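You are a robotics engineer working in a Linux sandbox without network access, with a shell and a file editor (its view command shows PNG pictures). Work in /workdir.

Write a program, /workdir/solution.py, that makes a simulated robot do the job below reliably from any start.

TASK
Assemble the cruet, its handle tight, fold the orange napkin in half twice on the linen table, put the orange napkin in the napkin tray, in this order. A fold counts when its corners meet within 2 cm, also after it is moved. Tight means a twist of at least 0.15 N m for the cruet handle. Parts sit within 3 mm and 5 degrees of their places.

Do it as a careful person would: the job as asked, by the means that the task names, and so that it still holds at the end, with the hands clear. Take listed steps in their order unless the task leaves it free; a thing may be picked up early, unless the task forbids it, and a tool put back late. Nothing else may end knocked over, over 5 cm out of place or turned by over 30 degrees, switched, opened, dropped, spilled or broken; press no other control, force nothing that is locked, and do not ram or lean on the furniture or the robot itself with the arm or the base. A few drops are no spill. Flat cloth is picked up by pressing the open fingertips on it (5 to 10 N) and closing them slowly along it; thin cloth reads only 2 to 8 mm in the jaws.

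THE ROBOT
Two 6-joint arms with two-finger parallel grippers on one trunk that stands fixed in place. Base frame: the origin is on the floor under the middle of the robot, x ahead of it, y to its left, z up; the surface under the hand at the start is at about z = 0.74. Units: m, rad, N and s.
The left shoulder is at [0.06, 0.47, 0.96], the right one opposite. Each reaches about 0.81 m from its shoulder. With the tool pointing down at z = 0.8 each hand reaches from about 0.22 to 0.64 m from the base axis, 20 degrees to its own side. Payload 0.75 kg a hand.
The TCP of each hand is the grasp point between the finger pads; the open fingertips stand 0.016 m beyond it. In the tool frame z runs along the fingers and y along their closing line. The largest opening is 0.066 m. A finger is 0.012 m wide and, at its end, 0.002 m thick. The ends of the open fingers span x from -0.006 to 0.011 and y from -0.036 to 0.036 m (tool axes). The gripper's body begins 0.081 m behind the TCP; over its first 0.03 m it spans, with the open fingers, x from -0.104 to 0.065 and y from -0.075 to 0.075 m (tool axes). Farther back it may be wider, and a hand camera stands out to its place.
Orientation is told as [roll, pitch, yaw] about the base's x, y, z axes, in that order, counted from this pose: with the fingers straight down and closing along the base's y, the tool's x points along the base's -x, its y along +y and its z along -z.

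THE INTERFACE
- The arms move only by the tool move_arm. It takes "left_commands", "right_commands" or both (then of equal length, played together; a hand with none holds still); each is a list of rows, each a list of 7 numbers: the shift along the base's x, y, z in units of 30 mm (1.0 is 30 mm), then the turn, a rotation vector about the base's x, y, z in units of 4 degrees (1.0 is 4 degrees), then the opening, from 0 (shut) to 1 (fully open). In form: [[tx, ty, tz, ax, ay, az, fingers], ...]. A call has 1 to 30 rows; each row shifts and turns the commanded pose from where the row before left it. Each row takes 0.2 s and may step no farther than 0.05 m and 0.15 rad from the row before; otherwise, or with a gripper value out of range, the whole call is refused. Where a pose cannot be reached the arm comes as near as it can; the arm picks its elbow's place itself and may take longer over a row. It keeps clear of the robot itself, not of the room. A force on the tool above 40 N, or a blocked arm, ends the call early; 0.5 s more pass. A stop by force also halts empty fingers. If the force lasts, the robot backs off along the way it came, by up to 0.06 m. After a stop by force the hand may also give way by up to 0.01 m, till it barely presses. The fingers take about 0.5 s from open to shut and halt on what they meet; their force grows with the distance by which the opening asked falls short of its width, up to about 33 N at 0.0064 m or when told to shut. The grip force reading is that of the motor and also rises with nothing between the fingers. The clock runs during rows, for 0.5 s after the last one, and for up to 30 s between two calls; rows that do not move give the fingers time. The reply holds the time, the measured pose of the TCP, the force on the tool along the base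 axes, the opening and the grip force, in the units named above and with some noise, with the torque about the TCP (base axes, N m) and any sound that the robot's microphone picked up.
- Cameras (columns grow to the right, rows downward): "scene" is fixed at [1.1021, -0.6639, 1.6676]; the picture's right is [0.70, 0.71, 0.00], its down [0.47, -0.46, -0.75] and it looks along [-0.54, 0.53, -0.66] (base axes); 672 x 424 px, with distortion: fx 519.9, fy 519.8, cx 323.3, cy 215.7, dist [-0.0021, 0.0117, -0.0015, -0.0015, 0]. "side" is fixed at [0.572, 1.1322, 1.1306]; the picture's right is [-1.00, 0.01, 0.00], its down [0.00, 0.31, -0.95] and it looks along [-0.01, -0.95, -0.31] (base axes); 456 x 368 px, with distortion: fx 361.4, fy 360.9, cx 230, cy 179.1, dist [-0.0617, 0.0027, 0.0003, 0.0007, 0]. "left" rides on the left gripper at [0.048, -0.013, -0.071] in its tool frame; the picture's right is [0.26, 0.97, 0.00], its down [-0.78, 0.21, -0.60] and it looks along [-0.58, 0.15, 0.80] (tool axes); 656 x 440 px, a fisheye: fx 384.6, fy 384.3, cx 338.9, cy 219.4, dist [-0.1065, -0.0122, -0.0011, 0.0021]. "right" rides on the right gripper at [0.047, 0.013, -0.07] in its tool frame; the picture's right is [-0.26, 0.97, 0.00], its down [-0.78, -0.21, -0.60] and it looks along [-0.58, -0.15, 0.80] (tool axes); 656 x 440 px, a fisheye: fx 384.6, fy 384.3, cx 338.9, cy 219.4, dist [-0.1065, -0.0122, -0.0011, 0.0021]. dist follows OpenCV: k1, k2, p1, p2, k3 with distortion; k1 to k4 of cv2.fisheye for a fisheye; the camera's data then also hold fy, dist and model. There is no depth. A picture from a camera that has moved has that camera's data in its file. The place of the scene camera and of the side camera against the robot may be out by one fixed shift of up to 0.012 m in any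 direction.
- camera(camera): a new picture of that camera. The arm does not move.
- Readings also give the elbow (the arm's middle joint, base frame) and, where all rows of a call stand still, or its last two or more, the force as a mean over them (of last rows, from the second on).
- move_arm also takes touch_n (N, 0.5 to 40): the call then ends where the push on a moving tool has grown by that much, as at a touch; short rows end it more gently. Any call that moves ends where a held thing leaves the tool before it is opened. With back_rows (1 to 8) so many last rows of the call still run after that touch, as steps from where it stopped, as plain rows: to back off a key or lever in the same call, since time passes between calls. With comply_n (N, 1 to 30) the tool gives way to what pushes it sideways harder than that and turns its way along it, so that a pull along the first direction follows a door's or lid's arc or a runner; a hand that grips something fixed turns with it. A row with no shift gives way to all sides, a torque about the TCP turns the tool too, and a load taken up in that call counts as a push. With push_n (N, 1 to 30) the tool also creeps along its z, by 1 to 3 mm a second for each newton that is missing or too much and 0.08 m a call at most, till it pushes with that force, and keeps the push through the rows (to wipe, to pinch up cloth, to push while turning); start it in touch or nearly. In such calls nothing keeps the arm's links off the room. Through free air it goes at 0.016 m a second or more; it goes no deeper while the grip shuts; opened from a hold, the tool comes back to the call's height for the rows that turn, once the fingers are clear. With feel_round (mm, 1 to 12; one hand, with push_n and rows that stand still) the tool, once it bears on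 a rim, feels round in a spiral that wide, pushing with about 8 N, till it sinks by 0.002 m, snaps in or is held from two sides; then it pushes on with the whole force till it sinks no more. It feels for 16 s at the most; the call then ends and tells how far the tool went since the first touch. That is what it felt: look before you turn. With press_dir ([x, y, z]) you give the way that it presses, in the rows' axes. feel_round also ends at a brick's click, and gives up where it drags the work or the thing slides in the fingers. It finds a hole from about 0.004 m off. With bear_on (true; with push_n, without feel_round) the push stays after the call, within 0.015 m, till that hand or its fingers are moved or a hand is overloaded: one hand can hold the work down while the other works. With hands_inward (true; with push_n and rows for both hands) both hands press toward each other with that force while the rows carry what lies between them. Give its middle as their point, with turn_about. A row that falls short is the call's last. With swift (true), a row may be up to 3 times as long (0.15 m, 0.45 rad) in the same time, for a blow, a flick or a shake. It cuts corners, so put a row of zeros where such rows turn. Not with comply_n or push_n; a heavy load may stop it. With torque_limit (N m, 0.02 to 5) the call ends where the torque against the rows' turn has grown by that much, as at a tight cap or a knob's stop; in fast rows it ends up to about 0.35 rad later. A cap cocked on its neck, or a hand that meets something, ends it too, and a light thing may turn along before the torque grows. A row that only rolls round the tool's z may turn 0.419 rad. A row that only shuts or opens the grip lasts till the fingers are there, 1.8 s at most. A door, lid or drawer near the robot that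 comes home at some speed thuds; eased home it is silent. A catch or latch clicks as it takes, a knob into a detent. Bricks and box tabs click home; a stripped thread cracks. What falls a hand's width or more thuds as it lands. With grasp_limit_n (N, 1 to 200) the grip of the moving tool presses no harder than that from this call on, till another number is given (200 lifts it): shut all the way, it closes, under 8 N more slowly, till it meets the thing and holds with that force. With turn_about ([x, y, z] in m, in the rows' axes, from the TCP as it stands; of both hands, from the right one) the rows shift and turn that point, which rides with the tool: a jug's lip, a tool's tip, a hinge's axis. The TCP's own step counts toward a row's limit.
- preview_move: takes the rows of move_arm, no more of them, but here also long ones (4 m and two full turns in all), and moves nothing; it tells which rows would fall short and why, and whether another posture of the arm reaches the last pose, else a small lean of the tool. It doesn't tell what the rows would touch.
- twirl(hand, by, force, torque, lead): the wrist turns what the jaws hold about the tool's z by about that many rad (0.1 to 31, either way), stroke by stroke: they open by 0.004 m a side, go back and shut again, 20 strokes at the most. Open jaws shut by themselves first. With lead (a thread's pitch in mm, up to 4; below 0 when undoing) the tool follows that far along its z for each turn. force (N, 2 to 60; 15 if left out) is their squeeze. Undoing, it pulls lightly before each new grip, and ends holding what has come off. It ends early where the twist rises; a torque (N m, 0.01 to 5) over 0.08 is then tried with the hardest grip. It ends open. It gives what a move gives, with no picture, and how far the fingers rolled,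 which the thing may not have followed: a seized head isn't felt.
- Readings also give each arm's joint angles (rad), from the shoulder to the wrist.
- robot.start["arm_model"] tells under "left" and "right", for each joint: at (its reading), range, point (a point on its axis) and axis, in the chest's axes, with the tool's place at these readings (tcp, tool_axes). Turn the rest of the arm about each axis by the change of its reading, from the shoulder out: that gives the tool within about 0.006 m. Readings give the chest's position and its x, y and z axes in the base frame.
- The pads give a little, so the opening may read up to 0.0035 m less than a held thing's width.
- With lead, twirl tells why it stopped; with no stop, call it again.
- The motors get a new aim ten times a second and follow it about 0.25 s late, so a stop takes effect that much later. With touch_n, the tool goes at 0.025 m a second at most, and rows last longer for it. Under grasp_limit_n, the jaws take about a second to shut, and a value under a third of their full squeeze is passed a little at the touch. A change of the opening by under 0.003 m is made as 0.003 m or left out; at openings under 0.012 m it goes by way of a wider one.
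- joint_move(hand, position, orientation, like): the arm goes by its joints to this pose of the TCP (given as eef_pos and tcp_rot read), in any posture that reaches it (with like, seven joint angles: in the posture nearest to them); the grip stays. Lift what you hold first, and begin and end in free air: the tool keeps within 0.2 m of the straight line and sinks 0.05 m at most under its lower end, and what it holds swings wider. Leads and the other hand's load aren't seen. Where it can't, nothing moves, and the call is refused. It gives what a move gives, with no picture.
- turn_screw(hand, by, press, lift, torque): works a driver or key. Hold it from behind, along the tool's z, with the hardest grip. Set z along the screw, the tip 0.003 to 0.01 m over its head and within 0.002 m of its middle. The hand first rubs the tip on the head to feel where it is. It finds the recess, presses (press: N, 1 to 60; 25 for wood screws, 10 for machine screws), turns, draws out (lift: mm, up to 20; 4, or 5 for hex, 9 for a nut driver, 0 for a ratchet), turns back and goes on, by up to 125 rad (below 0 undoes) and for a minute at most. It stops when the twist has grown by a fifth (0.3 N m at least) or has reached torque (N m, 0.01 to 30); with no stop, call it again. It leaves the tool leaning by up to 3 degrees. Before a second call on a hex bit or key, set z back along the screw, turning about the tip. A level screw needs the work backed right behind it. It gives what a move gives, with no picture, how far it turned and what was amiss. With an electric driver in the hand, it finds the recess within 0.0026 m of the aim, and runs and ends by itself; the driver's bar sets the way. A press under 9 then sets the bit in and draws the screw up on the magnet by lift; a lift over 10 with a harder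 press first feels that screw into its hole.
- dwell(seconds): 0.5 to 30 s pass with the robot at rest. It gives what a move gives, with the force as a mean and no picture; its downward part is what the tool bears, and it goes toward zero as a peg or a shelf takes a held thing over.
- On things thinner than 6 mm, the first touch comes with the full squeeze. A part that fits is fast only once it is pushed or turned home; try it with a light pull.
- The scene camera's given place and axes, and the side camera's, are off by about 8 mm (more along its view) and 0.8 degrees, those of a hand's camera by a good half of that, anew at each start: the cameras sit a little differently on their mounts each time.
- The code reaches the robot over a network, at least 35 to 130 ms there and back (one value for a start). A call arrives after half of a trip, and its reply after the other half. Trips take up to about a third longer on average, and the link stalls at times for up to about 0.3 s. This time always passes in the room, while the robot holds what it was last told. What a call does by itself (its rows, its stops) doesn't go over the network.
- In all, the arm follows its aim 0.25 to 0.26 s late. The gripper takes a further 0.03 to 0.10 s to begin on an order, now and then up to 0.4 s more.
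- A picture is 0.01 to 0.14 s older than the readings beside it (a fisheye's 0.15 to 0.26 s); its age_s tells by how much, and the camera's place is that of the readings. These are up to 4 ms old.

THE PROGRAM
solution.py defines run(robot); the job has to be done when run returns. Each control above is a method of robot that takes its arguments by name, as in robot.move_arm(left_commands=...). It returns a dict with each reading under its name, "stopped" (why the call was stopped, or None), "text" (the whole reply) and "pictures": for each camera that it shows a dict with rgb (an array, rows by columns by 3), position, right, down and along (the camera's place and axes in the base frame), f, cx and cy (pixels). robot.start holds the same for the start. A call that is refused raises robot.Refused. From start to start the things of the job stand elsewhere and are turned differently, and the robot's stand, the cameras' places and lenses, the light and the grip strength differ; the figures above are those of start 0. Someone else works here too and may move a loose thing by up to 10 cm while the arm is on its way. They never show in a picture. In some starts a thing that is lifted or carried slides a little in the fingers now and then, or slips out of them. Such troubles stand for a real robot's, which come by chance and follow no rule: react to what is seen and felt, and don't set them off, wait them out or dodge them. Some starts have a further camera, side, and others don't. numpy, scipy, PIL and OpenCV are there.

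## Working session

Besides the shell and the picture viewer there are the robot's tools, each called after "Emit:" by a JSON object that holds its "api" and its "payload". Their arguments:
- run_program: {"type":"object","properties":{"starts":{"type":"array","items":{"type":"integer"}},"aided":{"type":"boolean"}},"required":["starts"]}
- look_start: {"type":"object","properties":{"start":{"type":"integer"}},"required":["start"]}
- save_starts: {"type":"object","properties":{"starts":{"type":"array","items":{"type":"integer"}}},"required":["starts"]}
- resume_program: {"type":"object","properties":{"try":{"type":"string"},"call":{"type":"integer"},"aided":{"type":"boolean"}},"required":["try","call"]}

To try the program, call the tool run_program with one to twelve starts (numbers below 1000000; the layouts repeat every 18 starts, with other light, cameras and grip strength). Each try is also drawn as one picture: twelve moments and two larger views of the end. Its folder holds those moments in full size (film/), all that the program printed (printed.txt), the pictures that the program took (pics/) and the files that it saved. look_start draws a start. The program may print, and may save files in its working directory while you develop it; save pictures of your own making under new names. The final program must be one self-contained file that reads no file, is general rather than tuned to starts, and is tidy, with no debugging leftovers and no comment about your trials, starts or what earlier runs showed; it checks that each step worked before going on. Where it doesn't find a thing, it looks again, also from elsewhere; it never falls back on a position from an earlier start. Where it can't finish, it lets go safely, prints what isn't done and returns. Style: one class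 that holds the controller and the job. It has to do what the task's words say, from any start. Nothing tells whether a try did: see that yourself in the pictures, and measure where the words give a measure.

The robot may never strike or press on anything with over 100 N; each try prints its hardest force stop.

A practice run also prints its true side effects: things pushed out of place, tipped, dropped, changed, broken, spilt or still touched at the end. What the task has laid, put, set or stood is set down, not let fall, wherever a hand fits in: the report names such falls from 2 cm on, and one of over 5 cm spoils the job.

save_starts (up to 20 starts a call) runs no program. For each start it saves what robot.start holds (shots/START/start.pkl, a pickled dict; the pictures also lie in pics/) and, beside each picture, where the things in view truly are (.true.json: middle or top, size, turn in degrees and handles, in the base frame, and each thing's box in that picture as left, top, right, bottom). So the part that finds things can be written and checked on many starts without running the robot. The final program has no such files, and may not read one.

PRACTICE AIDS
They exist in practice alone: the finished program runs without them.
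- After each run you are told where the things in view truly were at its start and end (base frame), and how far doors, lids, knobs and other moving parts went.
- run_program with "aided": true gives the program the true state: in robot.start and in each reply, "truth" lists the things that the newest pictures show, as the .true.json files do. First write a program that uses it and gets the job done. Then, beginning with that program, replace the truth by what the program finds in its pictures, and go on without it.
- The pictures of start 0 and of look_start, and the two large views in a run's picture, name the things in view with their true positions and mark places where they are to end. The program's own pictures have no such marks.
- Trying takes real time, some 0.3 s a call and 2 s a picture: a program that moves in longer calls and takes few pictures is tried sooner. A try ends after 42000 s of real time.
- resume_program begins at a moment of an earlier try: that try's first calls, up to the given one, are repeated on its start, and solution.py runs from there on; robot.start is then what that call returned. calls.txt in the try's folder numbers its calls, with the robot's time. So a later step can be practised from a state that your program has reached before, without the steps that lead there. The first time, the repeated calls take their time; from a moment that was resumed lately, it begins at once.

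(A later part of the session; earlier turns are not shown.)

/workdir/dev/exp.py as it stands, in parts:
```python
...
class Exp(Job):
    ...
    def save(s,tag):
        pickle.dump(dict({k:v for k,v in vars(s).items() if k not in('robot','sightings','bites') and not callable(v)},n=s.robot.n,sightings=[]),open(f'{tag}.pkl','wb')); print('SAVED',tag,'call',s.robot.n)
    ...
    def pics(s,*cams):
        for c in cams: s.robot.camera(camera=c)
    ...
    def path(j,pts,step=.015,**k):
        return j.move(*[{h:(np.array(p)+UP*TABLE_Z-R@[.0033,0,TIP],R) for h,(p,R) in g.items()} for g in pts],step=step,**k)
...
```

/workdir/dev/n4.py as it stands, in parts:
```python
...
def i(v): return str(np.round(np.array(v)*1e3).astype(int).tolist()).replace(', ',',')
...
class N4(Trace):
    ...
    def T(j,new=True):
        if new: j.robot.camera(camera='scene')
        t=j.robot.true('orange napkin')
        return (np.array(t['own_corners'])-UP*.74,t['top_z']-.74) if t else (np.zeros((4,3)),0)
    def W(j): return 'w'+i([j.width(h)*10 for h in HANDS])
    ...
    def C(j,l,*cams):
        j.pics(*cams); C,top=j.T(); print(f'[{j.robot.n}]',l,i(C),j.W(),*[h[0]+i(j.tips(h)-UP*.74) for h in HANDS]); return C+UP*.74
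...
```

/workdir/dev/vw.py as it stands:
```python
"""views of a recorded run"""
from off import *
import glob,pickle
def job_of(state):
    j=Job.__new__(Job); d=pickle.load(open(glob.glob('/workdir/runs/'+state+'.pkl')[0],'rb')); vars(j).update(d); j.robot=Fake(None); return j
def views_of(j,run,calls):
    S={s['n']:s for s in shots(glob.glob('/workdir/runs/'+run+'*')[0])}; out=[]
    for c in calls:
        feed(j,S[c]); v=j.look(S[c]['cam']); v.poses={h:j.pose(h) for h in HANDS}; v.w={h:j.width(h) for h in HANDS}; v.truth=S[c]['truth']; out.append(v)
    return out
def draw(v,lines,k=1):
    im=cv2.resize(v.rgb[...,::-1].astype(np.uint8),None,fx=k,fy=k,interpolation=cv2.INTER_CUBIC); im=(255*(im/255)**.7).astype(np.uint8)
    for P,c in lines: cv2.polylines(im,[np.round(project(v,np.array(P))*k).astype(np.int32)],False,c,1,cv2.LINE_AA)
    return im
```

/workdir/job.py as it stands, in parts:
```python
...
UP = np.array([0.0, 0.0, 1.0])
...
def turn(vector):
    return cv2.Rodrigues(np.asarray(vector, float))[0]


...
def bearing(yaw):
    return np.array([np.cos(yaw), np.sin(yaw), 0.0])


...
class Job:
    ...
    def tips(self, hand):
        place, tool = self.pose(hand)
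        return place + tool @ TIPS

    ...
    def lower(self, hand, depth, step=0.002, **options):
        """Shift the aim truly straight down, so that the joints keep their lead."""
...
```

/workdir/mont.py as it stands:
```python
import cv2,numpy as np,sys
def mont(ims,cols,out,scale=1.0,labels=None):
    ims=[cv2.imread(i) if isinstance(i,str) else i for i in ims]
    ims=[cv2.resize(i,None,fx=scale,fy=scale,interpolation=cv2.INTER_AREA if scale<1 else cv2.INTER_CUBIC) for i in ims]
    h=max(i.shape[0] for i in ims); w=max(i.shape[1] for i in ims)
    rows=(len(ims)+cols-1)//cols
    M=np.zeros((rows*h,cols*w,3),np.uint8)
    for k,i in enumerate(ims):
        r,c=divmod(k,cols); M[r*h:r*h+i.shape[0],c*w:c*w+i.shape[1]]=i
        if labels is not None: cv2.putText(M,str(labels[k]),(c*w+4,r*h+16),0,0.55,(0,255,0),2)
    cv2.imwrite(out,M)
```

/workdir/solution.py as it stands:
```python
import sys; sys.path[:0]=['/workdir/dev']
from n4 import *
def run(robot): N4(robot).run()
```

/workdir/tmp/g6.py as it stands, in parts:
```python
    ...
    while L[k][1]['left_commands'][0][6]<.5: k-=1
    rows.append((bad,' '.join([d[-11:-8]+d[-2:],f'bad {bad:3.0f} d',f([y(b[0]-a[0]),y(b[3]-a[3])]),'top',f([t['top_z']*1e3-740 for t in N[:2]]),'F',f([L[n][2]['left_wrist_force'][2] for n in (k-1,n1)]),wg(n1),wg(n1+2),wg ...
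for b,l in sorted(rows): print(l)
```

```bash
cd /workdir && sed -i "s/wg(n1+2),wg(n2),/wg(n1+2),/" tmp/g6.py && python3 tmp/g6.py 189 200 201 204 207 208; sed -n 60,103p src/30_control.py
```

```text
20454 bad  -0 d  -8  -4 top  31  33 F   7   6 6.4/ 4 1.2/33 
20456 bad   0 d   0   1 top   6  18 F   8   9 6.4/ 7 5.5/ 4 
20762 bad   1 d  -5  -4 top  10  17 F   6   6 6.3/ 4 5.9/ 3 
20870 bad   1 d   3   3 top   6  21 F   7   7 6.1/ 3 3.1/33 
20450 bad   1 d   2   1 top   9  17 F   8   6 7.4/ 3 3.6/27 
20866 bad   1 d   1  -1 top   4  16 F   8   8 3.6/33 3.5/33 
18945 bad   1 d   3   4 top  13  18 F   7   8 2.2/31 2.2/31 
20141 bad   1 d   2  -1 top   6  17 F   6   7 7.0/ 3 3.6/33 
18944 bad   1 d  -1  -1 top  11  19 F   8   6 5.5/ 5 5.5/ 4 
18946 bad   1 d  -2  -2 top  10  18 F   9   7 6.4/ 5 6.2/ 3 
20049 bad   2 d   2  -1 top   5  17 F  10   5 4.3/20 4.3/20 
20452 bad   2 d   1  -2 top   5  17 F  10   5 4.5/20 4.3/18 
20457 bad   2 d   2   1 top  12  19 F   9   6 6.5/ 4 3.4/33 
18940 bad   2 d   1  -2 top   7  17 F   6   6 5.9/ 5 5.6/ 4 
20764 bad   2 d  -2  -4 top   5  18 F   7   4 6.1/ 3 6.0/ 2 
20152 bad   3 d   3   1 top   5  19 F  10   6 7.8/ 3 4.2/22 
20876 bad   3 d   0  -1 top  17  17 F   7   6 3.9/33 3.6/33 
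20147 bad   3 d   3   0 top   6  16 F   9   9 3.8/ 4 2.2/33 
18933 bad   3 d  -2  -3 top  15  22 F   9   6 8.9/21 8.7/21 
20151 bad   4 d   4  -1 top   7  17 F   8   7 4.2/ 6 4.0/ 6 
20052 bad   4 d   4   0 top   8  16 F   8   8 2.1/18 2.2/19 
18943 bad   4 d   2  -1 top  15  22 F   9   8 8.4/21 8.4/20 
20873 bad   4 d  -3  -5 top  15  16 F   9   7 3.7/33 3.7/33 
20047 bad   5 d   4   0 top   8  18 F   8   7 1.9/33 1.9/34 
20865 bad   5 d   1  -3 top   5  17 F   8   5 1.9/30 1.9/30 
20048 bad   6 d  -1  -5 top   7  17 F   7   6 2.1/31 2.1/31 
20761 bad   6 d   4  -1 top   5  23 F   9   7 7.8/24 7.8/24 
20871 bad   6 d   7   1 top   7  22 F   8   7 7.3/23 2.8/ 8 
20874 bad   6 d   4   3 top   8  21 F   8   6 5.6/ 3 2.5/25 
20154 bad   7 d   6   1 top   5  22 F   8   6 6.5/23 2.2/ 8 
20869 bad   8 d   0  -1 top   5  16 F   8   7 3.8/33 3.5/33 
20760 bad   9 d   3  -2 top   7  16 F  11   6 2.2/11 2.3/11 
18941 bad  10 d  -0  -6 top  15  18 F   8   7 8.5/30 8.3/29 
20054 bad  11 d  13   1 top   5  19 F   9   7 2.0/32 2.0/34 
20150 bad  13 d   1  -4 top   5  20 F   7   6 8.7/28 8.7/28 
20875 bad  14 d  15   1 top   6  26 F   8   6 3.2/ 5 2.9/ 4 
20053 bad  14 d   9  -2 top   5  21 F   9   7 8.3/24 2.6/ 6 
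18942 bad  15 d   1  -4 top   9  20 F   6   6 8.5/22 2.4/ 5 
20872 bad  15 d   0  -1 top   5  19 F   9   5 7.3/ 4 2.1/21 
20051 bad  18 d  17  -1 top  10  22 F   8   6 3.1/ 4 3.1/ 4 
20868 bad  18 d  15  -0 top  13  22 F   7   7 2.4/31 2.4/31 
20755 bad  20 d  12  -5 top   9  25 F   7  10 8.1/32 2.2/12 
20758 bad  22 d   2  -3 top  17  17 F   7   7 6.5/ 4 2.0/21 
20867 bad  25 d  26  -1 top   8  22 F   9   7 2.3/33 2.3/33 
20050 bad  25 d  17  -3 top   5  22 F   7   6 2.2/ 6 2.2/ 6 
20759 bad  26 d  31  -1 top   5  23 F   9   7 2.5/22 2.6/22 
        """The pose with the fingertips at a place; to reach it the tool leans about an axis, or its closing line."""
        axis = tool[:, 1] if axis is None else axis
        tools = [turn(lean * axis) @ tool for lean in sorted(np.arange(-35, 36) * 0.04, key=abs)]
        poses = [(place - leaning @ TIPS, leaning) for leaning in tools if leaning[2, 2] < -0.7]
        return next((pose for pose in poses if self.reaches(hand, pose)),
                    min(poses, key=lambda pose: norm(overreach(self.arms[hand].true, pose, 0.9))))

    def width(self, hand):
        return self.reading[hand + "_grip_width"]

    def send(self, aims, **options):
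        """Play commanded poses, one a row, in as many calls as it takes; returns why it stopped early, if it did."""
        for first in range(0, max(map(len, aims.values())), 30):
            stopped = self.play({hand: poses[first:first + 30] for hand, poses in aims.items()}, **options)
            if stopped:
                return stopped
        return None

    def play(self, aims, openings=(), **options):
        """One call of move_arm, keeping track of the pose and the opening that each hand is left aiming at."""
        passed = {hand: [self.arms[hand].aim] for hand in aims}
        for hand, poses in aims.items():
            arm, rows = self.arms[hand], []
            for row, (place, tool) in enumerate(poses):
                arm.opening = openings[row] if row < len(openings) else arm.opening
                shift, spin = place - arm.aim[0], turn_vector(tool @ arm.aim[1].T)
                shift, spin = shift / max(1, norm(shift) / 0.049), spin / max(1, norm(spin) / 0.148)
                rows.append([*map(float, shift / 0.03), *map(float, spin / np.radians(4)), float(arm.opening / OPENING)])
                arm.aim = arm.aim[0] + shift, turn(spin) @ arm.aim[1]
                passed[hand].append(arm.aim)
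            options[hand + "_commands"] = rows
        self.reading = self.robot.move_arm(**options)
        stopped = self.reading["stopped"] or "".join(self.reading["text"].partition("out of reach")[1:]).split("\n")[0]
        for hand in aims if stopped else ():
            arm, (place, tool) = self.arms[hand], self.read_pose(hand)
            if "row's line" in stopped or not self.reading["stopped"]:
                row = int(re.search(r"rows? (\d+)", stopped)[1])
                start, end = passed[hand][row - 1:row + 1]
                way = unit(end[0] - start[0]) * (norm(end[0] - start[0]) > 1e-6)
                arm.aim = end[0] + way * ((place - end[0]) @ way), end[1]
            else:
                arm.aim = place, tool
        return stopped
```

```bash
cd /workdir
cat > tmp/x4.py <<'E'
import sys; sys.path[:0]=['/workdir/dev']
from n4 import *
class Stop(Exception): pass
class Y(N4):
    def assemble_cruet(j): pass
    def scoop(j,hand,spot,yaw,tilts):
        super().scoop(hand,spot+.005*bearing(yaw+np.pi/2),yaw,tilts)
        j.lower(hand,-.004,step=.001); print(f'[{j.robot.n}] eased',j.W(),j.reading['left_grasp_force'],j.reading['left_wrist_force'][2],i(j.tips(hand)[2]-.74))
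    def take_fold(j,fold,pair):
        j.args=fold,pair; j.save('pair'); C=j.T()[0]; print('PAIR',i((C[0]-C[3])@turn(UP*fold.yaw)),j.W()); raise Stop
    def set_down(j):
        if j.stage: print('FAIL',sys.exc_info()[1]); j.pics('left','right'); raise Stop
        super().set_down()
def run(robot):
    try: Y(robot).run()
    except Stop: pass
E
cp tmp/x4.py solution.py
```

```text
(no output)
```

Emit:
{"api": "run_program", "payload": {"starts": [77,78,79,80,81,82,83,84,85,86,87,88], "aided": true}}

```text
start 77: the program ran to its end; ended at 197 s after 148 calls; force stops 0; side effects: dinner napkin is still touched; picture: runs/209_start77/film.png
truly, at the start (base frame, m): salt pot middle [0.355, -0.272, 0.775], turned -90.0 degrees; pepper pot middle [0.355, -0.342, 0.775], turned -90.0 degrees; oregano pot middle [0.433, -0.45, 0.775], turned -90.0 degrees; mustard pot middle [0.352, -0.418, 0.775], turned -90.0 degrees; cruet column middle [0.5, -0.45, 0.771], turned -90.0 degrees; cruet handle middle [0.55, -0.42, 0.764], turned -90.0 degrees; orange napkin middle [0.481, -0.031, 0.741], its own corners [[0.296, 0.14, 0.741], [0.313, -0.215, 0.741], [0.664, -0.198, 0.741], [0.648, 0.149, 0.741]], 98% lying open; linen table top [0.545, -0.02, 0.74], turned -90.0 degrees; napkin tray top [0.445, 0.32, 0.745], turned -90.0 degrees; cruet tray middle [0.445, -0.36, 0.746], turned -90.0 degrees; cruet stand middle [0.489, -0.324, 0.783], turned -90.0 degrees; napkin tray middle [0.445, 0.32, 0.755], turned -90.0 degrees
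truly, at the end (base frame, m): salt pot middle [0.355, -0.272, 0.775], turned -90.0 degrees; pepper pot middle [0.355, -0.342, 0.775], turned -90.0 degrees; oregano pot middle [0.433, -0.45, 0.775], turned -90.0 degrees; mustard pot middle [0.352, -0.418, 0.775], turned -90.0 degrees; cruet column middle [0.5, -0.45, 0.771], turned -90.0 degrees; cruet handle middle [0.55, -0.42, 0.764], turned -90.0 degrees; orange napkin middle [0.499, -0.045, 0.749], its own corners [[0.32, -0.007, 0.774], [0.593, -0.215, 0.741], [0.594, -0.215, 0.741], [0.324, -0.011, 0.772]], 47% lying open; linen table top [0.545, -0.02, 0.74], turned -90.0 degrees; napkin tray top [0.445, 0.32, 0.745], turned -90.0 degrees; napkin tray middle [0.445, 0.32, 0.755], turned -90.0 degrees; cruet stand middle [0.489, -0.324, 0.783], turned -90.0 degrees; cruet tray middle [0.445, -0.36, 0.746], turned -90.0 degrees

start 78: the program ran to its end; ended at 198 s after 147 calls; force stops 0; side effects: dinner napkin is still touched; picture: runs/209_start78/film.png
truly, at the start (base frame, m): salt pot middle [0.355, -0.272, 0.775], turned -90.0 degrees; pepper pot middle [0.355, -0.342, 0.775], turned -90.0 degrees; oregano pot middle [0.433, -0.45, 0.775], turned -90.0 degrees; mustard pot middle [0.352, -0.418, 0.775], turned -90.0 degrees; cruet column middle [0.5, -0.45, 0.771], turned -90.0 degrees; cruet handle middle [0.55, -0.42, 0.764], turned -90.0 degrees; orange napkin middle [0.513, -0.011, 0.741], its own corners [[0.324, 0.155, 0.741], [0.35, -0.2, 0.741], [0.7, -0.173, 0.741], [0.675, 0.173, 0.741]], 98% lying open; linen table top [0.545, -0.02, 0.74], turned -90.0 degrees; napkin tray top [0.445, 0.32, 0.745], turned -90.0 degrees; cruet tray middle [0.445,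 -0.36, 0.746], turned -90.0 degrees; cruet stand middle [0.489, -0.324, 0.783], turned -90.0 degrees; napkin tray middle [0.445, 0.32, 0.755], turned -90.0 degrees
truly, at the end (base frame, m): salt pot middle [0.355, -0.272, 0.775], turned -90.0 degrees; pepper pot middle [0.355, -0.342, 0.775], turned -90.0 degrees; oregano pot middle [0.433, -0.45, 0.775], turned -90.0 degrees; mustard pot middle [0.352, -0.418, 0.775], turned -90.0 degrees; cruet column middle [0.5, -0.45, 0.771], turned -90.0 degrees; cruet handle middle [0.55, -0.42, 0.764], turned -90.0 degrees; orange napkin middle [0.501, -0.047, 0.748], its own corners [[0.328, -0.03, 0.77], [0.601, -0.213, 0.742], [0.601, -0.212, 0.741], [0.328, -0.026, 0.767]], 47% lying open; linen table top [0.545, -0.02, 0.74], turned -90.0 degrees; napkin tray top [0.445, 0.32, 0.745], turned -90.0 degrees; napkin tray middle [0.445, 0.32, 0.755], turned -90.0 degrees; cruet stand middle [0.489, -0.324, 0.783], turned -90.0 degrees; cruet tray middle [0.445, -0.36, 0.746], turned -90.0 degrees

start 79: the program ran to its end; ended at 208 s after 151 calls; force stops 0; side effects: dinner napkin is still touched; picture: runs/209_start79/film.png
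truly, at the start (base frame, m): salt pot middle [0.355, -0.272, 0.775], turned -90.0 degrees; pepper pot middle [0.355, -0.342, 0.775], turned -90.0 degrees; oregano pot middle [0.433, -0.45, 0.775], turned -90.0 degrees; mustard pot middle [0.352, -0.418, 0.775], turned -90.0 degrees; cruet column middle [0.5, -0.45, 0.771], turned -90.0 degrees; cruet handle middle [0.55, -0.42, 0.764], turned -90.0 degrees; orange napkin middle [0.495, 0.005, 0.741], its own corners [[0.323, 0.189, 0.741], [0.314, -0.167, 0.741], [0.665, -0.175, 0.741], [0.675, 0.172, 0.741]], 98% lying open; linen table top [0.545, -0.02, 0.74], turned -90.0 degrees; napkin tray top [0.445, 0.32, 0.745], turned -90.0 degrees; cruet tray middle [0.445, -0.36, 0.746], turned -90.0 degrees; cruet stand middle [0.489, -0.324, 0.783], turned -90.0 degrees; napkin tray middle [0.445, 0.32, 0.755], turned -90.0 degrees
truly, at the end (base frame, m): salt pot middle [0.355, -0.272, 0.775], turned -90.0 degrees; pepper pot middle [0.355, -0.342, 0.775], turned -90.0 degrees; oregano pot middle [0.433, -0.45, 0.775], turned -90.0 degrees; mustard pot middle [0.352, -0.418, 0.775], turned -90.0 degrees; cruet column middle [0.5, -0.45, 0.771], turned -90.0 degrees; cruet handle middle [0.55, -0.42, 0.764], turned -90.0 degrees; orange napkin middle [0.499, -0.06, 0.749], its own corners [[0.322, -0.038, 0.769], [0.599, -0.226, 0.742], [0.599, -0.225, 0.741], [0.322, -0.038, 0.767]], 47% lying open; linen table top [0.545, -0.02, 0.74], turned -90.0 degrees; napkin tray top [0.445, 0.32, 0.745], turned -90.0 degrees; napkin tray middle [0.445, 0.32, 0.755], turned -90.0 degrees; cruet stand middle [0.489, -0.324, 0.783], turned -90.0 degrees; cruet tray middle [0.445, -0.36, 0.746], turned -90.0 degrees

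start 80: the program ran to its end; ended at 202 s after 144 calls; force stops 0; side effects: dinner napkin is still touched; picture: runs/209_start80/film.png
truly, at the start (base frame, m): salt pot middle [0.355, -0.272, 0.775], turned -90.0 degrees; pepper pot middle [0.355, -0.342, 0.775], turned -90.0 degrees; oregano pot middle [0.433, -0.45, 0.775], turned -90.0 degrees; mustard pot middle [0.352, -0.418, 0.775], turned -90.0 degrees; cruet column middle [0.5, -0.45, 0.771], turned -90.0 degrees; cruet handle middle [0.55, -0.42, 0.764], turned -90.0 degrees; orange napkin middle [0.472, -0.046, 0.741], its own corners [[0.296, 0.134, 0.741], [0.296, -0.222, 0.741], [0.647, -0.221, 0.741], [0.647, 0.125, 0.741]], 97% lying open; linen table top [0.545, -0.02, 0.74], turned -90.0 degrees; napkin tray top [0.445, 0.32, 0.745], turned -90.0 degrees; cruet tray middle [0.445, -0.36, 0.746], turned -90.0 degrees; cruet stand middle [0.489, -0.324, 0.783], turned -90.0 degrees; napkin tray middle [0.445, 0.32, 0.755], turned -90.0 degrees
truly, at the end (base frame, m): salt pot middle [0.355, -0.272, 0.775], turned -90.0 degrees; pepper pot middle [0.355, -0.342, 0.775], turned -90.0 degrees; oregano pot middle [0.433, -0.45, 0.775], turned -90.0 degrees; mustard pot middle [0.352, -0.418, 0.775], turned -90.0 degrees; cruet column middle [0.5, -0.45, 0.771], turned -90.0 degrees; cruet handle middle [0.55, -0.42, 0.764], turned -90.0 degrees; orange napkin middle [0.497, -0.045, 0.747], its own corners [[0.312, 0.008, 0.764], [0.584, -0.215, 0.741], [0.593, -0.218, 0.741], [0.32, -0.018, 0.77]], 48% lying open; linen table top [0.545, -0.02, 0.74], turned -90.0 degrees; napkin tray top [0.445, 0.32, 0.745], turned -90.0 degrees; napkin tray middle [0.445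, 0.32, 0.755], turned -90.0 degrees; cruet stand middle [0.489, -0.324, 0.783], turned -90.0 degrees; cruet tray middle [0.445, -0.36, 0.746], turned -90.0 degrees

start 81: the program ran to its end; ended at 186 s after 148 calls; force stops 0; side effects: dinner napkin is still touched; picture: runs/209_start81/film.png
truly, at the start (base frame, m): salt pot middle [0.355, -0.272, 0.775], turned -90.0 degrees; pepper pot middle [0.355, -0.342, 0.775], turned -90.0 degrees; oregano pot middle [0.433, -0.45, 0.775], turned -90.0 degrees; mustard pot middle [0.352, -0.418, 0.775], turned -90.0 degrees; cruet column middle [0.5, -0.45, 0.771], turned -90.0 degrees; cruet handle middle [0.55, -0.42, 0.764], turned -90.0 degrees; orange napkin middle [0.502, -0.036, 0.741], its own corners [[0.314, 0.132, 0.741], [0.338, -0.223, 0.741], [0.688, -0.2, 0.741], [0.666, 0.146, 0.741]], 97% lying open; linen table top [0.545, -0.02, 0.74], turned -90.0 degrees; napkin tray top [0.445, 0.32, 0.745], turned -90.0 degrees; cruet stand middle [0.489, -0.324, 0.783], turned -90.0 degrees; cruet tray middle [0.445, -0.36, 0.746], turned -90.0 degrees; napkin tray middle [0.445, 0.32, 0.755], turned -90.0 degrees
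truly, at the end (base frame, m): salt pot middle [0.355, -0.272, 0.775], turned -90.0 degrees; pepper pot middle [0.355, -0.342, 0.775], turned -90.0 degrees; oregano pot middle [0.433, -0.45, 0.775], turned -90.0 degrees; mustard pot middle [0.352, -0.418, 0.775], turned -90.0 degrees; cruet column middle [0.5, -0.45, 0.771], turned -90.0 degrees; cruet handle middle [0.55, -0.42, 0.764], turned -90.0 degrees; orange napkin middle [0.496, -0.041, 0.747], its own corners [[0.31, 0.01, 0.763], [0.585, -0.207, 0.741], [0.6, -0.211, 0.741], [0.322, -0.019, 0.775]], 49% lying open; linen table top [0.545, -0.02, 0.74], turned -90.0 degrees; napkin tray top [0.445, 0.32, 0.745], turned -90.0 degrees; napkin tray middle [0.445, 0.32, 0.755], turned -90.0 degrees; cruet stand middle [0.489, -0.324, 0.783], turned -90.0 degrees; cruet tray middle [0.445, -0.36, 0.746], turned -90.0 degrees

start 82: the program ran to its end; ended at 192 s after 142 calls; force stops 0; side effects: dinner napkin is still touched; picture: runs/209_start82/film.png
truly, at the start (base frame, m): salt pot middle [0.355, -0.272, 0.775], turned -90.0 degrees; pepper pot middle [0.355, -0.342, 0.775], turned -90.0 degrees; oregano pot middle [0.433, -0.45, 0.775], turned -90.0 degrees; mustard pot middle [0.352, -0.418, 0.775], turned -90.0 degrees; cruet column middle [0.5, -0.45, 0.771], turned -90.0 degrees; cruet handle middle [0.55, -0.42, 0.764], turned -90.0 degrees; orange napkin middle [0.39, -0.033, 0.741], its own corners [[0.222, 0.154, 0.741], [0.206, -0.201, 0.741], [0.557, -0.216, 0.741], [0.573, 0.13, 0.741]], 98% lying open; linen table top [0.545, -0.02, 0.74], turned -90.0 degrees; napkin tray top [0.445, 0.32, 0.745], turned -90.0 degrees; cruet tray middle [0.445, -0.36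, 0.746], turned -90.0 degrees; cruet stand middle [0.489, -0.324, 0.783], turned -90.0 degrees; napkin tray middle [0.445, 0.32, 0.755], turned -90.0 degrees
truly, at the end (base frame, m): salt pot middle [0.355, -0.272, 0.775], turned -90.0 degrees; pepper pot middle [0.355, -0.342, 0.775], turned -90.0 degrees; oregano pot middle [0.433, -0.45, 0.775], turned -90.0 degrees; mustard pot middle [0.352, -0.418, 0.775], turned -90.0 degrees; cruet column middle [0.5, -0.45, 0.771], turned -90.0 degrees; cruet handle middle [0.55, -0.42, 0.764], turned -90.0 degrees; orange napkin middle [0.495, -0.043, 0.747], its own corners [[0.312, 0.006, 0.765], [0.583, -0.211, 0.741], [0.593, -0.215, 0.741], [0.32, -0.013, 0.775]], 47% lying open; linen table top [0.545, -0.02, 0.74], turned -90.0 degrees; napkin tray top [0.445, 0.32, 0.745], turned -90.0 degrees; napkin tray middle [0.445, 0.32, 0.755], turned -90.0 degrees; cruet stand middle [0.489, -0.324, 0.783], turned -90.0 degrees; cruet tray middle [0.445, -0.36, 0.746], turned -90.0 degrees

start 83: the program ran to its end; ended at 186 s after 142 calls; force stops 0; side effects: dinner napkin is still touched; picture: runs/209_start83/film.png
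truly, at the start (base frame, m): salt pot middle [0.405, -0.272, 0.775], turned -90.0 degrees; pepper pot middle [0.405, -0.342, 0.775], turned -90.0 degrees; oregano pot middle [0.483, -0.45, 0.775], turned -90.0 degrees; mustard pot middle [0.402, -0.418, 0.775], turned -90.0 degrees; cruet column middle [0.55, -0.45, 0.771], turned -90.0 degrees; cruet handle middle [0.6, -0.42, 0.764], turned -90.0 degrees; orange napkin middle [0.471, -0.011, 0.741], its own corners [[0.311, 0.183, 0.741], [0.28, -0.171, 0.741], [0.63, -0.201, 0.741], [0.661, 0.144, 0.741]], 98% lying open; linen table top [0.595, -0.02, 0.74], turned -90.0 degrees; napkin tray top [0.495, 0.32, 0.745], turned -90.0 degrees; cruet tray middle [0.495, -0.36, 0.746], turned -90.0 degrees; cruet stand middle [0.539, -0.324, 0.783], turned -90.0 degrees
truly, at the end (base frame, m): salt pot middle [0.405, -0.272, 0.775], turned -90.0 degrees; pepper pot middle [0.405, -0.342, 0.775], turned -90.0 degrees; oregano pot middle [0.483, -0.45, 0.775], turned -90.0 degrees; mustard pot middle [0.402, -0.418, 0.775], turned -90.0 degrees; cruet column middle [0.55, -0.45, 0.771], turned -90.0 degrees; cruet handle middle [0.6, -0.42, 0.764], turned -90.0 degrees; orange napkin middle [0.516, -0.05, 0.749], its own corners [[0.339, -0.014, 0.773], [0.611, -0.211, 0.744], [0.609, -0.222, 0.741], [0.341, -0.015, 0.77]], 47% lying open; linen table top [0.595, -0.02, 0.74], turned -90.0 degrees; napkin tray top [0.495, 0.32, 0.745], turned -90.0 degrees; napkin tray middle [0.495, 0.32, 0.755], turned -90.0 degrees; cruet stand middle [0.539, -0.324, 0.783], turned -90.0 degrees; cruet tray middle [0.495, -0.36, 0.746], turned -90.0 degrees

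start 84: the program ran to its end; ended at 185 s after 139 calls; force stops 0; side effects: dinner napkin is still touched; picture: runs/209_start84/film.png
truly, at the start (base frame, m): salt pot middle [0.355, -0.272, 0.775], turned -90.0 degrees; pepper pot middle [0.355, -0.342, 0.775], turned -90.0 degrees; oregano pot middle [0.433, -0.45, 0.775], turned -90.0 degrees; mustard pot middle [0.352, -0.418, 0.775], turned -90.0 degrees; cruet column middle [0.5, -0.45, 0.771], turned -90.0 degrees; cruet handle middle [0.55, -0.42, 0.764], turned -90.0 degrees; orange napkin middle [0.491, -0.001, 0.741], its own corners [[0.323, 0.187, 0.741], [0.307, -0.169, 0.741], [0.658, -0.184, 0.741], [0.674, 0.162, 0.741]], 98% lying open; linen table top [0.545, -0.02, 0.74], turned -90.0 degrees; napkin tray top [0.445, 0.32, 0.745], turned -90.0 degrees; cruet tray middle [0.445, -0.36, 0.746], turned -90.0 degrees; cruet stand middle [0.489, -0.324, 0.783], turned -90.0 degrees; napkin tray middle [0.445, 0.32, 0.755], turned -90.0 degrees
truly, at the end (base frame, m): salt pot middle [0.355, -0.272, 0.775], turned -90.0 degrees; pepper pot middle [0.355, -0.342, 0.775], turned -90.0 degrees; oregano pot middle [0.433, -0.45, 0.775], turned -90.0 degrees; mustard pot middle [0.352, -0.418, 0.775], turned -90.0 degrees; cruet column middle [0.5, -0.45, 0.771], turned -90.0 degrees; cruet handle middle [0.55, -0.42, 0.764], turned -90.0 degrees; orange napkin middle [0.503, -0.049, 0.749], its own corners [[0.328, -0.017, 0.778], [0.6, -0.217, 0.741], [0.601, -0.217, 0.741], [0.33, -0.014, 0.773]], 47% lying open; linen table top [0.545, -0.02, 0.74], turned -90.0 degrees; napkin tray top [0.445, 0.32, 0.745], turned -90.0 degrees; napkin tray middle [0.445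, 0.32, 0.755], turned -90.0 degrees; cruet stand middle [0.489, -0.324, 0.783], turned -90.0 degrees; cruet tray middle [0.445, -0.36, 0.746], turned -90.0 degrees

start 85: the program ran to its end; ended at 192 s after 148 calls; force stops 0; side effects: dinner napkin is still touched; picture: runs/209_start85/film.png
truly, at the start (base frame, m): salt pot middle [0.355, -0.272, 0.775], turned -90.0 degrees; pepper pot middle [0.355, -0.342, 0.775], turned -90.0 degrees; oregano pot middle [0.433, -0.45, 0.775], turned -90.0 degrees; mustard pot middle [0.352, -0.418, 0.775], turned -90.0 degrees; cruet column middle [0.5, -0.45, 0.771], turned -90.0 degrees; cruet handle middle [0.55, -0.42, 0.764], turned -90.0 degrees; orange napkin middle [0.399, -0.019, 0.741], its own corners [[0.197, 0.132, 0.741], [0.252, -0.22, 0.741], [0.599, -0.165, 0.741], [0.546, 0.177, 0.741]], 98% lying open; linen table top [0.545, -0.02, 0.74], turned -90.0 degrees; napkin tray top [0.445, 0.32, 0.745], turned -90.0 degrees; cruet tray middle [0.445, -0.36, 0.746], turned -90.0 degrees; cruet stand middle [0.489, -0.324, 0.783], turned -90.0 degrees; napkin tray middle [0.445, 0.32, 0.755], turned -90.0 degrees
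truly, at the end (base frame, m): salt pot middle [0.355, -0.272, 0.775], turned -90.0 degrees; pepper pot middle [0.355, -0.342, 0.775], turned -90.0 degrees; oregano pot middle [0.433, -0.45, 0.775], turned -90.0 degrees; mustard pot middle [0.352, -0.418, 0.775], turned -90.0 degrees; cruet column middle [0.5, -0.45, 0.771], turned -90.0 degrees; cruet handle middle [0.55, -0.42, 0.764], turned -90.0 degrees; orange napkin middle [0.494, -0.044, 0.746], its own corners [[0.311, -0.003, 0.771], [0.59, -0.21, 0.741], [0.596, -0.21, 0.741], [0.317, -0.028, 0.77]], 48% lying open; linen table top [0.545, -0.02, 0.74], turned -90.0 degrees; napkin tray top [0.445, 0.32, 0.745], turned -90.0 degrees; napkin tray middle [0.445, 0.32, 0.755], turned -90.0 degrees; cruet stand middle [0.489, -0.324, 0.783], turned -90.0 degrees; cruet tray middle [0.445, -0.36, 0.746], turned -90.0 degrees

start 86: the program ran to its end; ended at 204 s after 154 calls; force stops 0; side effects: dinner napkin is still touched; picture: runs/209_start86/film.png
truly, at the start (base frame, m): salt pot middle [0.355, -0.272, 0.775], turned -90.0 degrees; pepper pot middle [0.355, -0.342, 0.775], turned -90.0 degrees; oregano pot middle [0.433, -0.45, 0.775], turned -90.0 degrees; mustard pot middle [0.352, -0.418, 0.775], turned -90.0 degrees; cruet column middle [0.5, -0.45, 0.771], turned -90.0 degrees; cruet handle middle [0.55, -0.42, 0.764], turned -90.0 degrees; orange napkin middle [0.408, -0.038, 0.741], its own corners [[0.241, 0.151, 0.741], [0.223, -0.205, 0.741], [0.573, -0.222, 0.741], [0.592, 0.124, 0.741]], 98% lying open; linen table top [0.545, -0.02, 0.74], turned -90.0 degrees; napkin tray top [0.445, 0.32, 0.745], turned -90.0 degrees; cruet tray middle [0.445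, -0.36, 0.746], turned -90.0 degrees; cruet stand middle [0.489, -0.324, 0.783], turned -90.0 degrees; napkin tray middle [0.445, 0.32, 0.755], turned -90.0 degrees
truly, at the end (base frame, m): salt pot middle [0.355, -0.272, 0.775], turned -90.0 degrees; pepper pot middle [0.355, -0.342, 0.775], turned -90.0 degrees; oregano pot middle [0.433, -0.45, 0.775], turned -90.0 degrees; mustard pot middle [0.352, -0.418, 0.775], turned -90.0 degrees; cruet column middle [0.5, -0.45, 0.771], turned -90.0 degrees; cruet handle middle [0.55, -0.42, 0.764], turned -90.0 degrees; orange napkin middle [0.499, -0.06, 0.75], its own corners [[0.321, -0.034, 0.77], [0.598, -0.228, 0.742], [0.599, -0.227, 0.741], [0.324, -0.035, 0.765]], 47% lying open; linen table top [0.545, -0.02, 0.74], turned -90.0 degrees; napkin tray top [0.445, 0.32, 0.745], turned -90.0 degrees; napkin tray middle [0.445, 0.32, 0.755], turned -90.0 degrees; cruet stand middle [0.489, -0.324, 0.783], turned -90.0 degrees; cruet tray middle [0.445, -0.36, 0.746], turned -90.0 degrees

start 87: the program ran to its end; ended at 200 s after 150 calls; force stops 0; side effects: dinner napkin is still touched; picture: runs/209_start87/film.png
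truly, at the start (base frame, m): salt pot middle [0.355, -0.272, 0.775], turned -90.0 degrees; pepper pot middle [0.355, -0.342, 0.775], turned -90.0 degrees; oregano pot middle [0.433, -0.45, 0.775], turned -90.0 degrees; mustard pot middle [0.352, -0.418, 0.775], turned -90.0 degrees; cruet column middle [0.5, -0.45, 0.771], turned -90.0 degrees; cruet handle middle [0.55, -0.42, 0.764], turned -90.0 degrees; orange napkin middle [0.427, -0.006, 0.741], its own corners [[0.242, 0.166, 0.741], [0.259, -0.19, 0.741], [0.61, -0.173, 0.741], [0.594, 0.173, 0.741]], 98% lying open; linen table top [0.545, -0.02, 0.74], turned -90.0 degrees; napkin tray top [0.445, 0.32, 0.745], turned -90.0 degrees; cruet tray middle [0.445, -0.36, 0.746], turned -90.0 degrees; cruet stand middle [0.489, -0.324, 0.783], turned -90.0 degrees; napkin tray middle [0.445, 0.32, 0.755], turned -90.0 degrees
truly, at the end (base frame, m): salt pot middle [0.355, -0.272, 0.775], turned -90.0 degrees; pepper pot middle [0.355, -0.342, 0.775], turned -90.0 degrees; oregano pot middle [0.433, -0.45, 0.775], turned -90.0 degrees; mustard pot middle [0.352, -0.418, 0.775], turned -90.0 degrees; cruet column middle [0.5, -0.45, 0.771], turned -90.0 degrees; cruet handle middle [0.55, -0.42, 0.764], turned -90.0 degrees; orange napkin middle [0.498, -0.053, 0.747], its own corners [[0.318, -0.024, 0.774], [0.596, -0.22, 0.741], [0.598, -0.219, 0.741], [0.329, -0.036, 0.768]], 47% lying open; linen table top [0.545, -0.02, 0.74], turned -90.0 degrees; napkin tray top [0.445, 0.32, 0.745], turned -90.0 degrees; napkin tray middle [0.445, 0.32, 0.755], turned -90.0 degrees; cruet stand middle [0.489, -0.324, 0.783], turned -90.0 degrees; cruet tray middle [0.445, -0.36, 0.746], turned -90.0 degrees

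start 88: the program ran to its end; ended at 207 s after 152 calls; force stops 0; side effects: dinner napkin is still touched; picture: runs/209_start88/film.png
truly, at the start (base frame, m): salt pot middle [0.355, -0.272, 0.775], turned -90.0 degrees; pepper pot middle [0.355, -0.342, 0.775], turned -90.0 degrees; oregano pot middle [0.433, -0.45, 0.775], turned -90.0 degrees; mustard pot middle [0.352, -0.418, 0.775], turned -90.0 degrees; cruet column middle [0.5, -0.45, 0.771], turned -90.0 degrees; cruet handle middle [0.55, -0.42, 0.764], turned -90.0 degrees; orange napkin middle [0.471, -0.002, 0.741], its own corners [[0.286, 0.169, 0.741], [0.304, -0.187, 0.741], [0.654, -0.168, 0.741], [0.638, 0.178, 0.741]], 97% lying open; linen table top [0.545, -0.02, 0.74], turned -90.0 degrees; napkin tray top [0.445, 0.32, 0.745], turned -90.0 degrees; cruet tray middle [0.445, -0.36, 0.746], turned -90.0 degrees; cruet stand middle [0.489, -0.324, 0.783], turned -90.0 degrees
truly, at the end (base frame, m): salt pot middle [0.355, -0.272, 0.775], turned -90.0 degrees; pepper pot middle [0.355, -0.342, 0.775], turned -90.0 degrees; oregano pot middle [0.433, -0.45, 0.775], turned -90.0 degrees; mustard pot middle [0.352, -0.418, 0.775], turned -90.0 degrees; cruet column middle [0.5, -0.45, 0.771], turned -90.0 degrees; cruet handle middle [0.55, -0.42, 0.764], turned -90.0 degrees; orange napkin middle [0.501, -0.041, 0.747], its own corners [[0.317, -0.003, 0.766], [0.597, -0.21, 0.741], [0.6, -0.209, 0.741], [0.332, -0.024, 0.765]], 48% lying open; linen table top [0.545, -0.02, 0.74], turned -90.0 degrees; napkin tray top [0.445, 0.32, 0.745], turned -90.0 degrees; napkin tray middle [0.445, 0.32, 0.755], turned -90.0 degrees; cruet stand middle [0.489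, -0.324, 0.783], turned -90.0 degrees; cruet tray middle [0.445, -0.36, 0.746], turned -90.0 degrees
```

```bash
cd /workdir; sed -i "s/wg(n1),wg(n1+2),/wg(n1),wg(n1+2),wg(n1+3) if L[n1+3][0]!='camera' else '',/" tmp/g6.py; python3 tmp/g6.py 209; python3 tmp/g5.py 209 | cut -c1-40; grep -h -E "PAIR|FAIL|eased" runs/209*/out.txt | tr '\n' ' '
```

```text
20983 bad   0 d   3   3 top  17  17 F   7   7 4.9/ 5 5.0/ 5 4.7/ 4 
20984 bad   1 d   2  -1 top   6  17 F   8   6 2.1/33 2.1/32 2.1/33 
20977 bad   1 d   2   0 top   7  18 F   8   6 2.2/33 2.2/33 2.5/33 
20978 bad   1 d   6   4 top   5  16 F  11  10 2.0/32 2.0/32 2.0/32 
20979 bad   2 d   5   2 top   5  17 F   8   6 4.6/ 6 4.6/ 6 4.6/ 5 
20988 bad   3 d   3  -0 top   7  16 F  10   5 2.1/33 2.1/34 2.1/33 
20986 bad   3 d   8   4 top   6  16 F   8   8 3.5/32 3.5/32 3.5/32 
20985 bad   3 d   5   1 top   9  17 F   9   7 2.0/19 2.0/20 2.0/20 
20987 bad   5 d   4  -0 top   5  16 F   6   6 1.9/22 1.9/22 1.9/22 
20982 bad  11 d   6  -2 top  13  20 F   8   6 2.2/33 2.2/33 2.2/33 
20980 bad  12 d   6  -2 top  12  21 F   9   8 2.5/22 2.5/22 2.5/22 
20981 bad  27 d  25  -4 top  10  21 F   9   6 2.4/28 2.4/28 2.4/28 
20988 depth 28.8 x 15.8 |    2    1 |  2
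20985 depth 29.2 x 17.0 |   -3    1 |  2
20983 depth 29.5 x 17.2 |    1   -2 |  4
20986 depth 29.8 x 18.3 |    4   -5 |  3
20987 depth 29.8 x 18.0 |    2   -3 |  1
20978 depth 30.0 x 16.2 |    2   -5 |  2
20982 depth 30.2 x 16.5 |   -4    7 |  2
20977 depth 30.5 x 18.3 |    1    1 |  2
20984 depth 31.0 x 18.8 |    3   -4 |  2
20981 depth 31.2 x 15.2 |   -3    3 |  2
20979 depth 31.5 x 16.8 |    2   -3 |  4
20980 depth 31.8 x 17.2 |   -4    7 |  2
[137] eased w[22,395] 33.2 3.2 1 PAIR [-6,1,2] w[25,20] [132] eased w[20,402] 31.6 5.2 4 PAIR [2,-3,3] w[20,28] [102] FAIL anew [[44,177,42],[18,-177,34],[0,-176,1],[3,175,1]] [138] eased w[46,399] 5.5 1.9 3 PAIR [0,0,2] w[46,24] [131] eased w[25,398] 22.3 3.3 0 PAIR [-23,15,-6] w[25,21] [137] eased w[24,396] 27.7 3.2 2 PAIR [-27,15,-12] w[24,19] [131] eased w[22,405] 33.3 2.9 0 PAIR [-18,10,-10] w[22,21] [129] eased w[50,405] 4.7 4.2 3 PAIR [-2,0,3] w[47,20] [128] eased w[21,402] 32.2 2.1 3 PAIR [0,-4,5] w[21,21] [135] eased w[20,398] 20.0 3.3 2 PAIR [-20,16,1] w[20,23] [105] FAIL anew [[42,182,41],[20,-173,31],[2,-174,1],[4,180,1]] [141] eased w[35,398] 31.6 4.2 3 PAIR [-3,-1,5] w[35,22] [137] eased w[19,406] 22.0 3.4 2 PAIR [-16,3,6] w[19,19] [139] eased w[21,398] 33.5 2.7 2 PAIR [-25,7,1] w[21,23] 
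```

```bash
cd /workdir && cat tmp/cr.py tmp/zc.py; for s in 77 85 88 81; do grep -A12 "SAVED fold1" runs/209_start$s/out.txt | cut -c1-110 | tail -9; done; ls runs/209_start85/pics | tail -12 | tr '\n' ' '
```

```text
import sys,glob,cv2; sys.path[:0]=['/workdir','/workdir/dev']
import numpy as np
from mont import mont; from rec import *
# usage: cr.py cols scale x0,y0,x1,y1 run:call,call ... -> brightened crops
ims=[]; L=[]; x0,y0,x1,y1=map(int,sys.argv[3].split(',')); k=float(sys.argv[2])
for a in sys.argv[4:]:
    r,cs=a.split(':'); d=glob.glob('/workdir/runs/'+r+'*')[0]; A=shots(d); S={s['n']:s for s in A}
    for c in cs.split(','):
        if c[0] in 'lrs':
            lo,hi=map(int,c[1:].split('-')); X=[s for s in A if s['cam'][0]==c[0] and lo<=s['n']<=hi]
        else: X=[S[int(c)]]
        for s in X:
            im=(255*(s['pic']['rgb'][y0:y1,x0:x1,::-1]/255)**.65).astype(np.uint8)
            ims.append(cv2.resize(im,None,fx=k,fy=k,interpolation=cv2.INTER_CUBIC)); L.append(f"{r[:3]}{r[9:]} {s['n']}")
mont(ims,int(sys.argv[1]),'/workdir/tmp/m.png',1.,L)
import sys,glob,cv2; sys.path[:0]=['/workdir','/workdir/dev']
import numpy as np
from mont import mont; from rec import *
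# usage: zc.py cols size run:call,call ... -> crops round the orange patch
ims=[]; L=[]; Z=int(sys.argv[2])
for a in sys.argv[3:]:
    r,cs=a.split(':'); d=glob.glob('/workdir/runs/'+r+'*')[0]; A=shots(d); S={s['n']:s for s in A}
    for c in cs.split(','):
        s=S[int(c)] if c[0].isdigit() else [x for x in A if x['cam'][0]==c[0]][-int(c[1:] or 1)]
        im=s['pic']['rgb']; h=cv2.cvtColor(cv2.GaussianBlur(im,(0,0),1.5),cv2.COLOR_RGB2HSV); m=((h[...,0]<12)&(h[...,0]>1)&(h[...,1]>125)&(h[...,2]>110)).astype(np.uint8)
        n,l,st,_=cv2.connectedComponentsWithStats(cv2.morphologyEx(m,cv2.MORPH_OPEN,np.ones((5,5))))
        x,y,w,hh=st[1+st[1:,4].argmax(),:4] if n>1 else (0,0,im.shape[1],im.shape[0]); R=int(max(w,hh)*.62)+8
        ims.append(cv2.resize(cv2.getRectSubPix(im[...,::-1].copy(),(2*R,2*R),(float(x+w/2),float(y+hh/2))),(Z,Z),interpolation=cv2.INTER_CUBIC)); L.append(f"{r} {s['n']} {s['cam'][0]}")
mont(ims,int(sys.argv[1]),'/workdir/tmp/m.png',1.,L)
[124] fit 1.12 moved [-3,4] 25 true
[127] unmoved 0.008 0.99
[135] shut w[22,395] l 
[137] eased w[22,395] 33.2 3.2 1
[141] fit 1.07 moved [-8,-7] 25 true 0[-1,2] 3[0,0]
[144] margin 29 moved 0 tip [23,24,8] 0[13,-6,28] 3[15,-8,24]
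[146] shut w[25,20] r 0[-6,2,-35] 3[0,1,-32]
SAVED pair call 147
PAIR [-6,1,2] w[25,20]
[124] fit 1.09 moved [-2,2] 25 true
[127] unmoved 0.006 0.99
[133] shut w[20,398] l 
[135] eased w[20,398] 20.0 3.3 2
[139] fit 1.09 moved [-10,-10] 25 true 0[-4,3] 3[3,-2]
[144] margin 27 moved 9 tip [22,24,8] 0[8,7,26] 3[20,-9,15]
[146] shut w[20,23] r 0[-16,1,-28] 3[9,6,-30]
SAVED pair call 147
PAIR [-20,16,1] w[20,23]
[127] fit 1.15 moved [-2,4] 25 true
[130] unmoved 0.003 1.00
[137] shut w[21,398] l 
[139] eased w[21,398] 33.5 2.7 2
[143] fit 1.08 moved [-6,-9] 75 true 0[-4,6] 3[-3,2]
[148] margin 19 moved 11 tip [23,24,10] 0[4,14,29] 3[14,0,25]
[150] shut w[21,23] r 0[-18,4,-24] 3[7,2,-22]
SAVED pair call 151
PAIR [-25,7,1] w[21,23]
[128] fit 1.10 moved [-2,4] 50 true
[131] unmoved 0.003 1.00
[135] shut w[24,396] l 
[137] eased w[24,396] 27.7 3.2 2
[141] fit 1.02 moved [-3,-16] 75 true 3[-1,-2]
[144] margin 24 moved 0 tip [23,25,9] 0[-2,19,35] 3[15,-7,29]
[146] shut w[24,19] r 0[-33,7,-23] 3[-1,1,-35]
SAVED pair call 147
PAIR [-27,15,-12] w[24,19]
155_left.json 155_left.png 157_right.json 157_right.png 161_right.json 161_right.png 163_right.json 163_right.png 167_scene.json 167_scene.png 168_scene.json 168_scene.png 
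```

```bash
cd /workdir && rm -f tmp/m.png; python3 tmp/cr.py 3 .8 0,0,656,440 209_start77:r139-146 209_start85:r137-143 209_start88:r141-147
```

```text
(no output)
```

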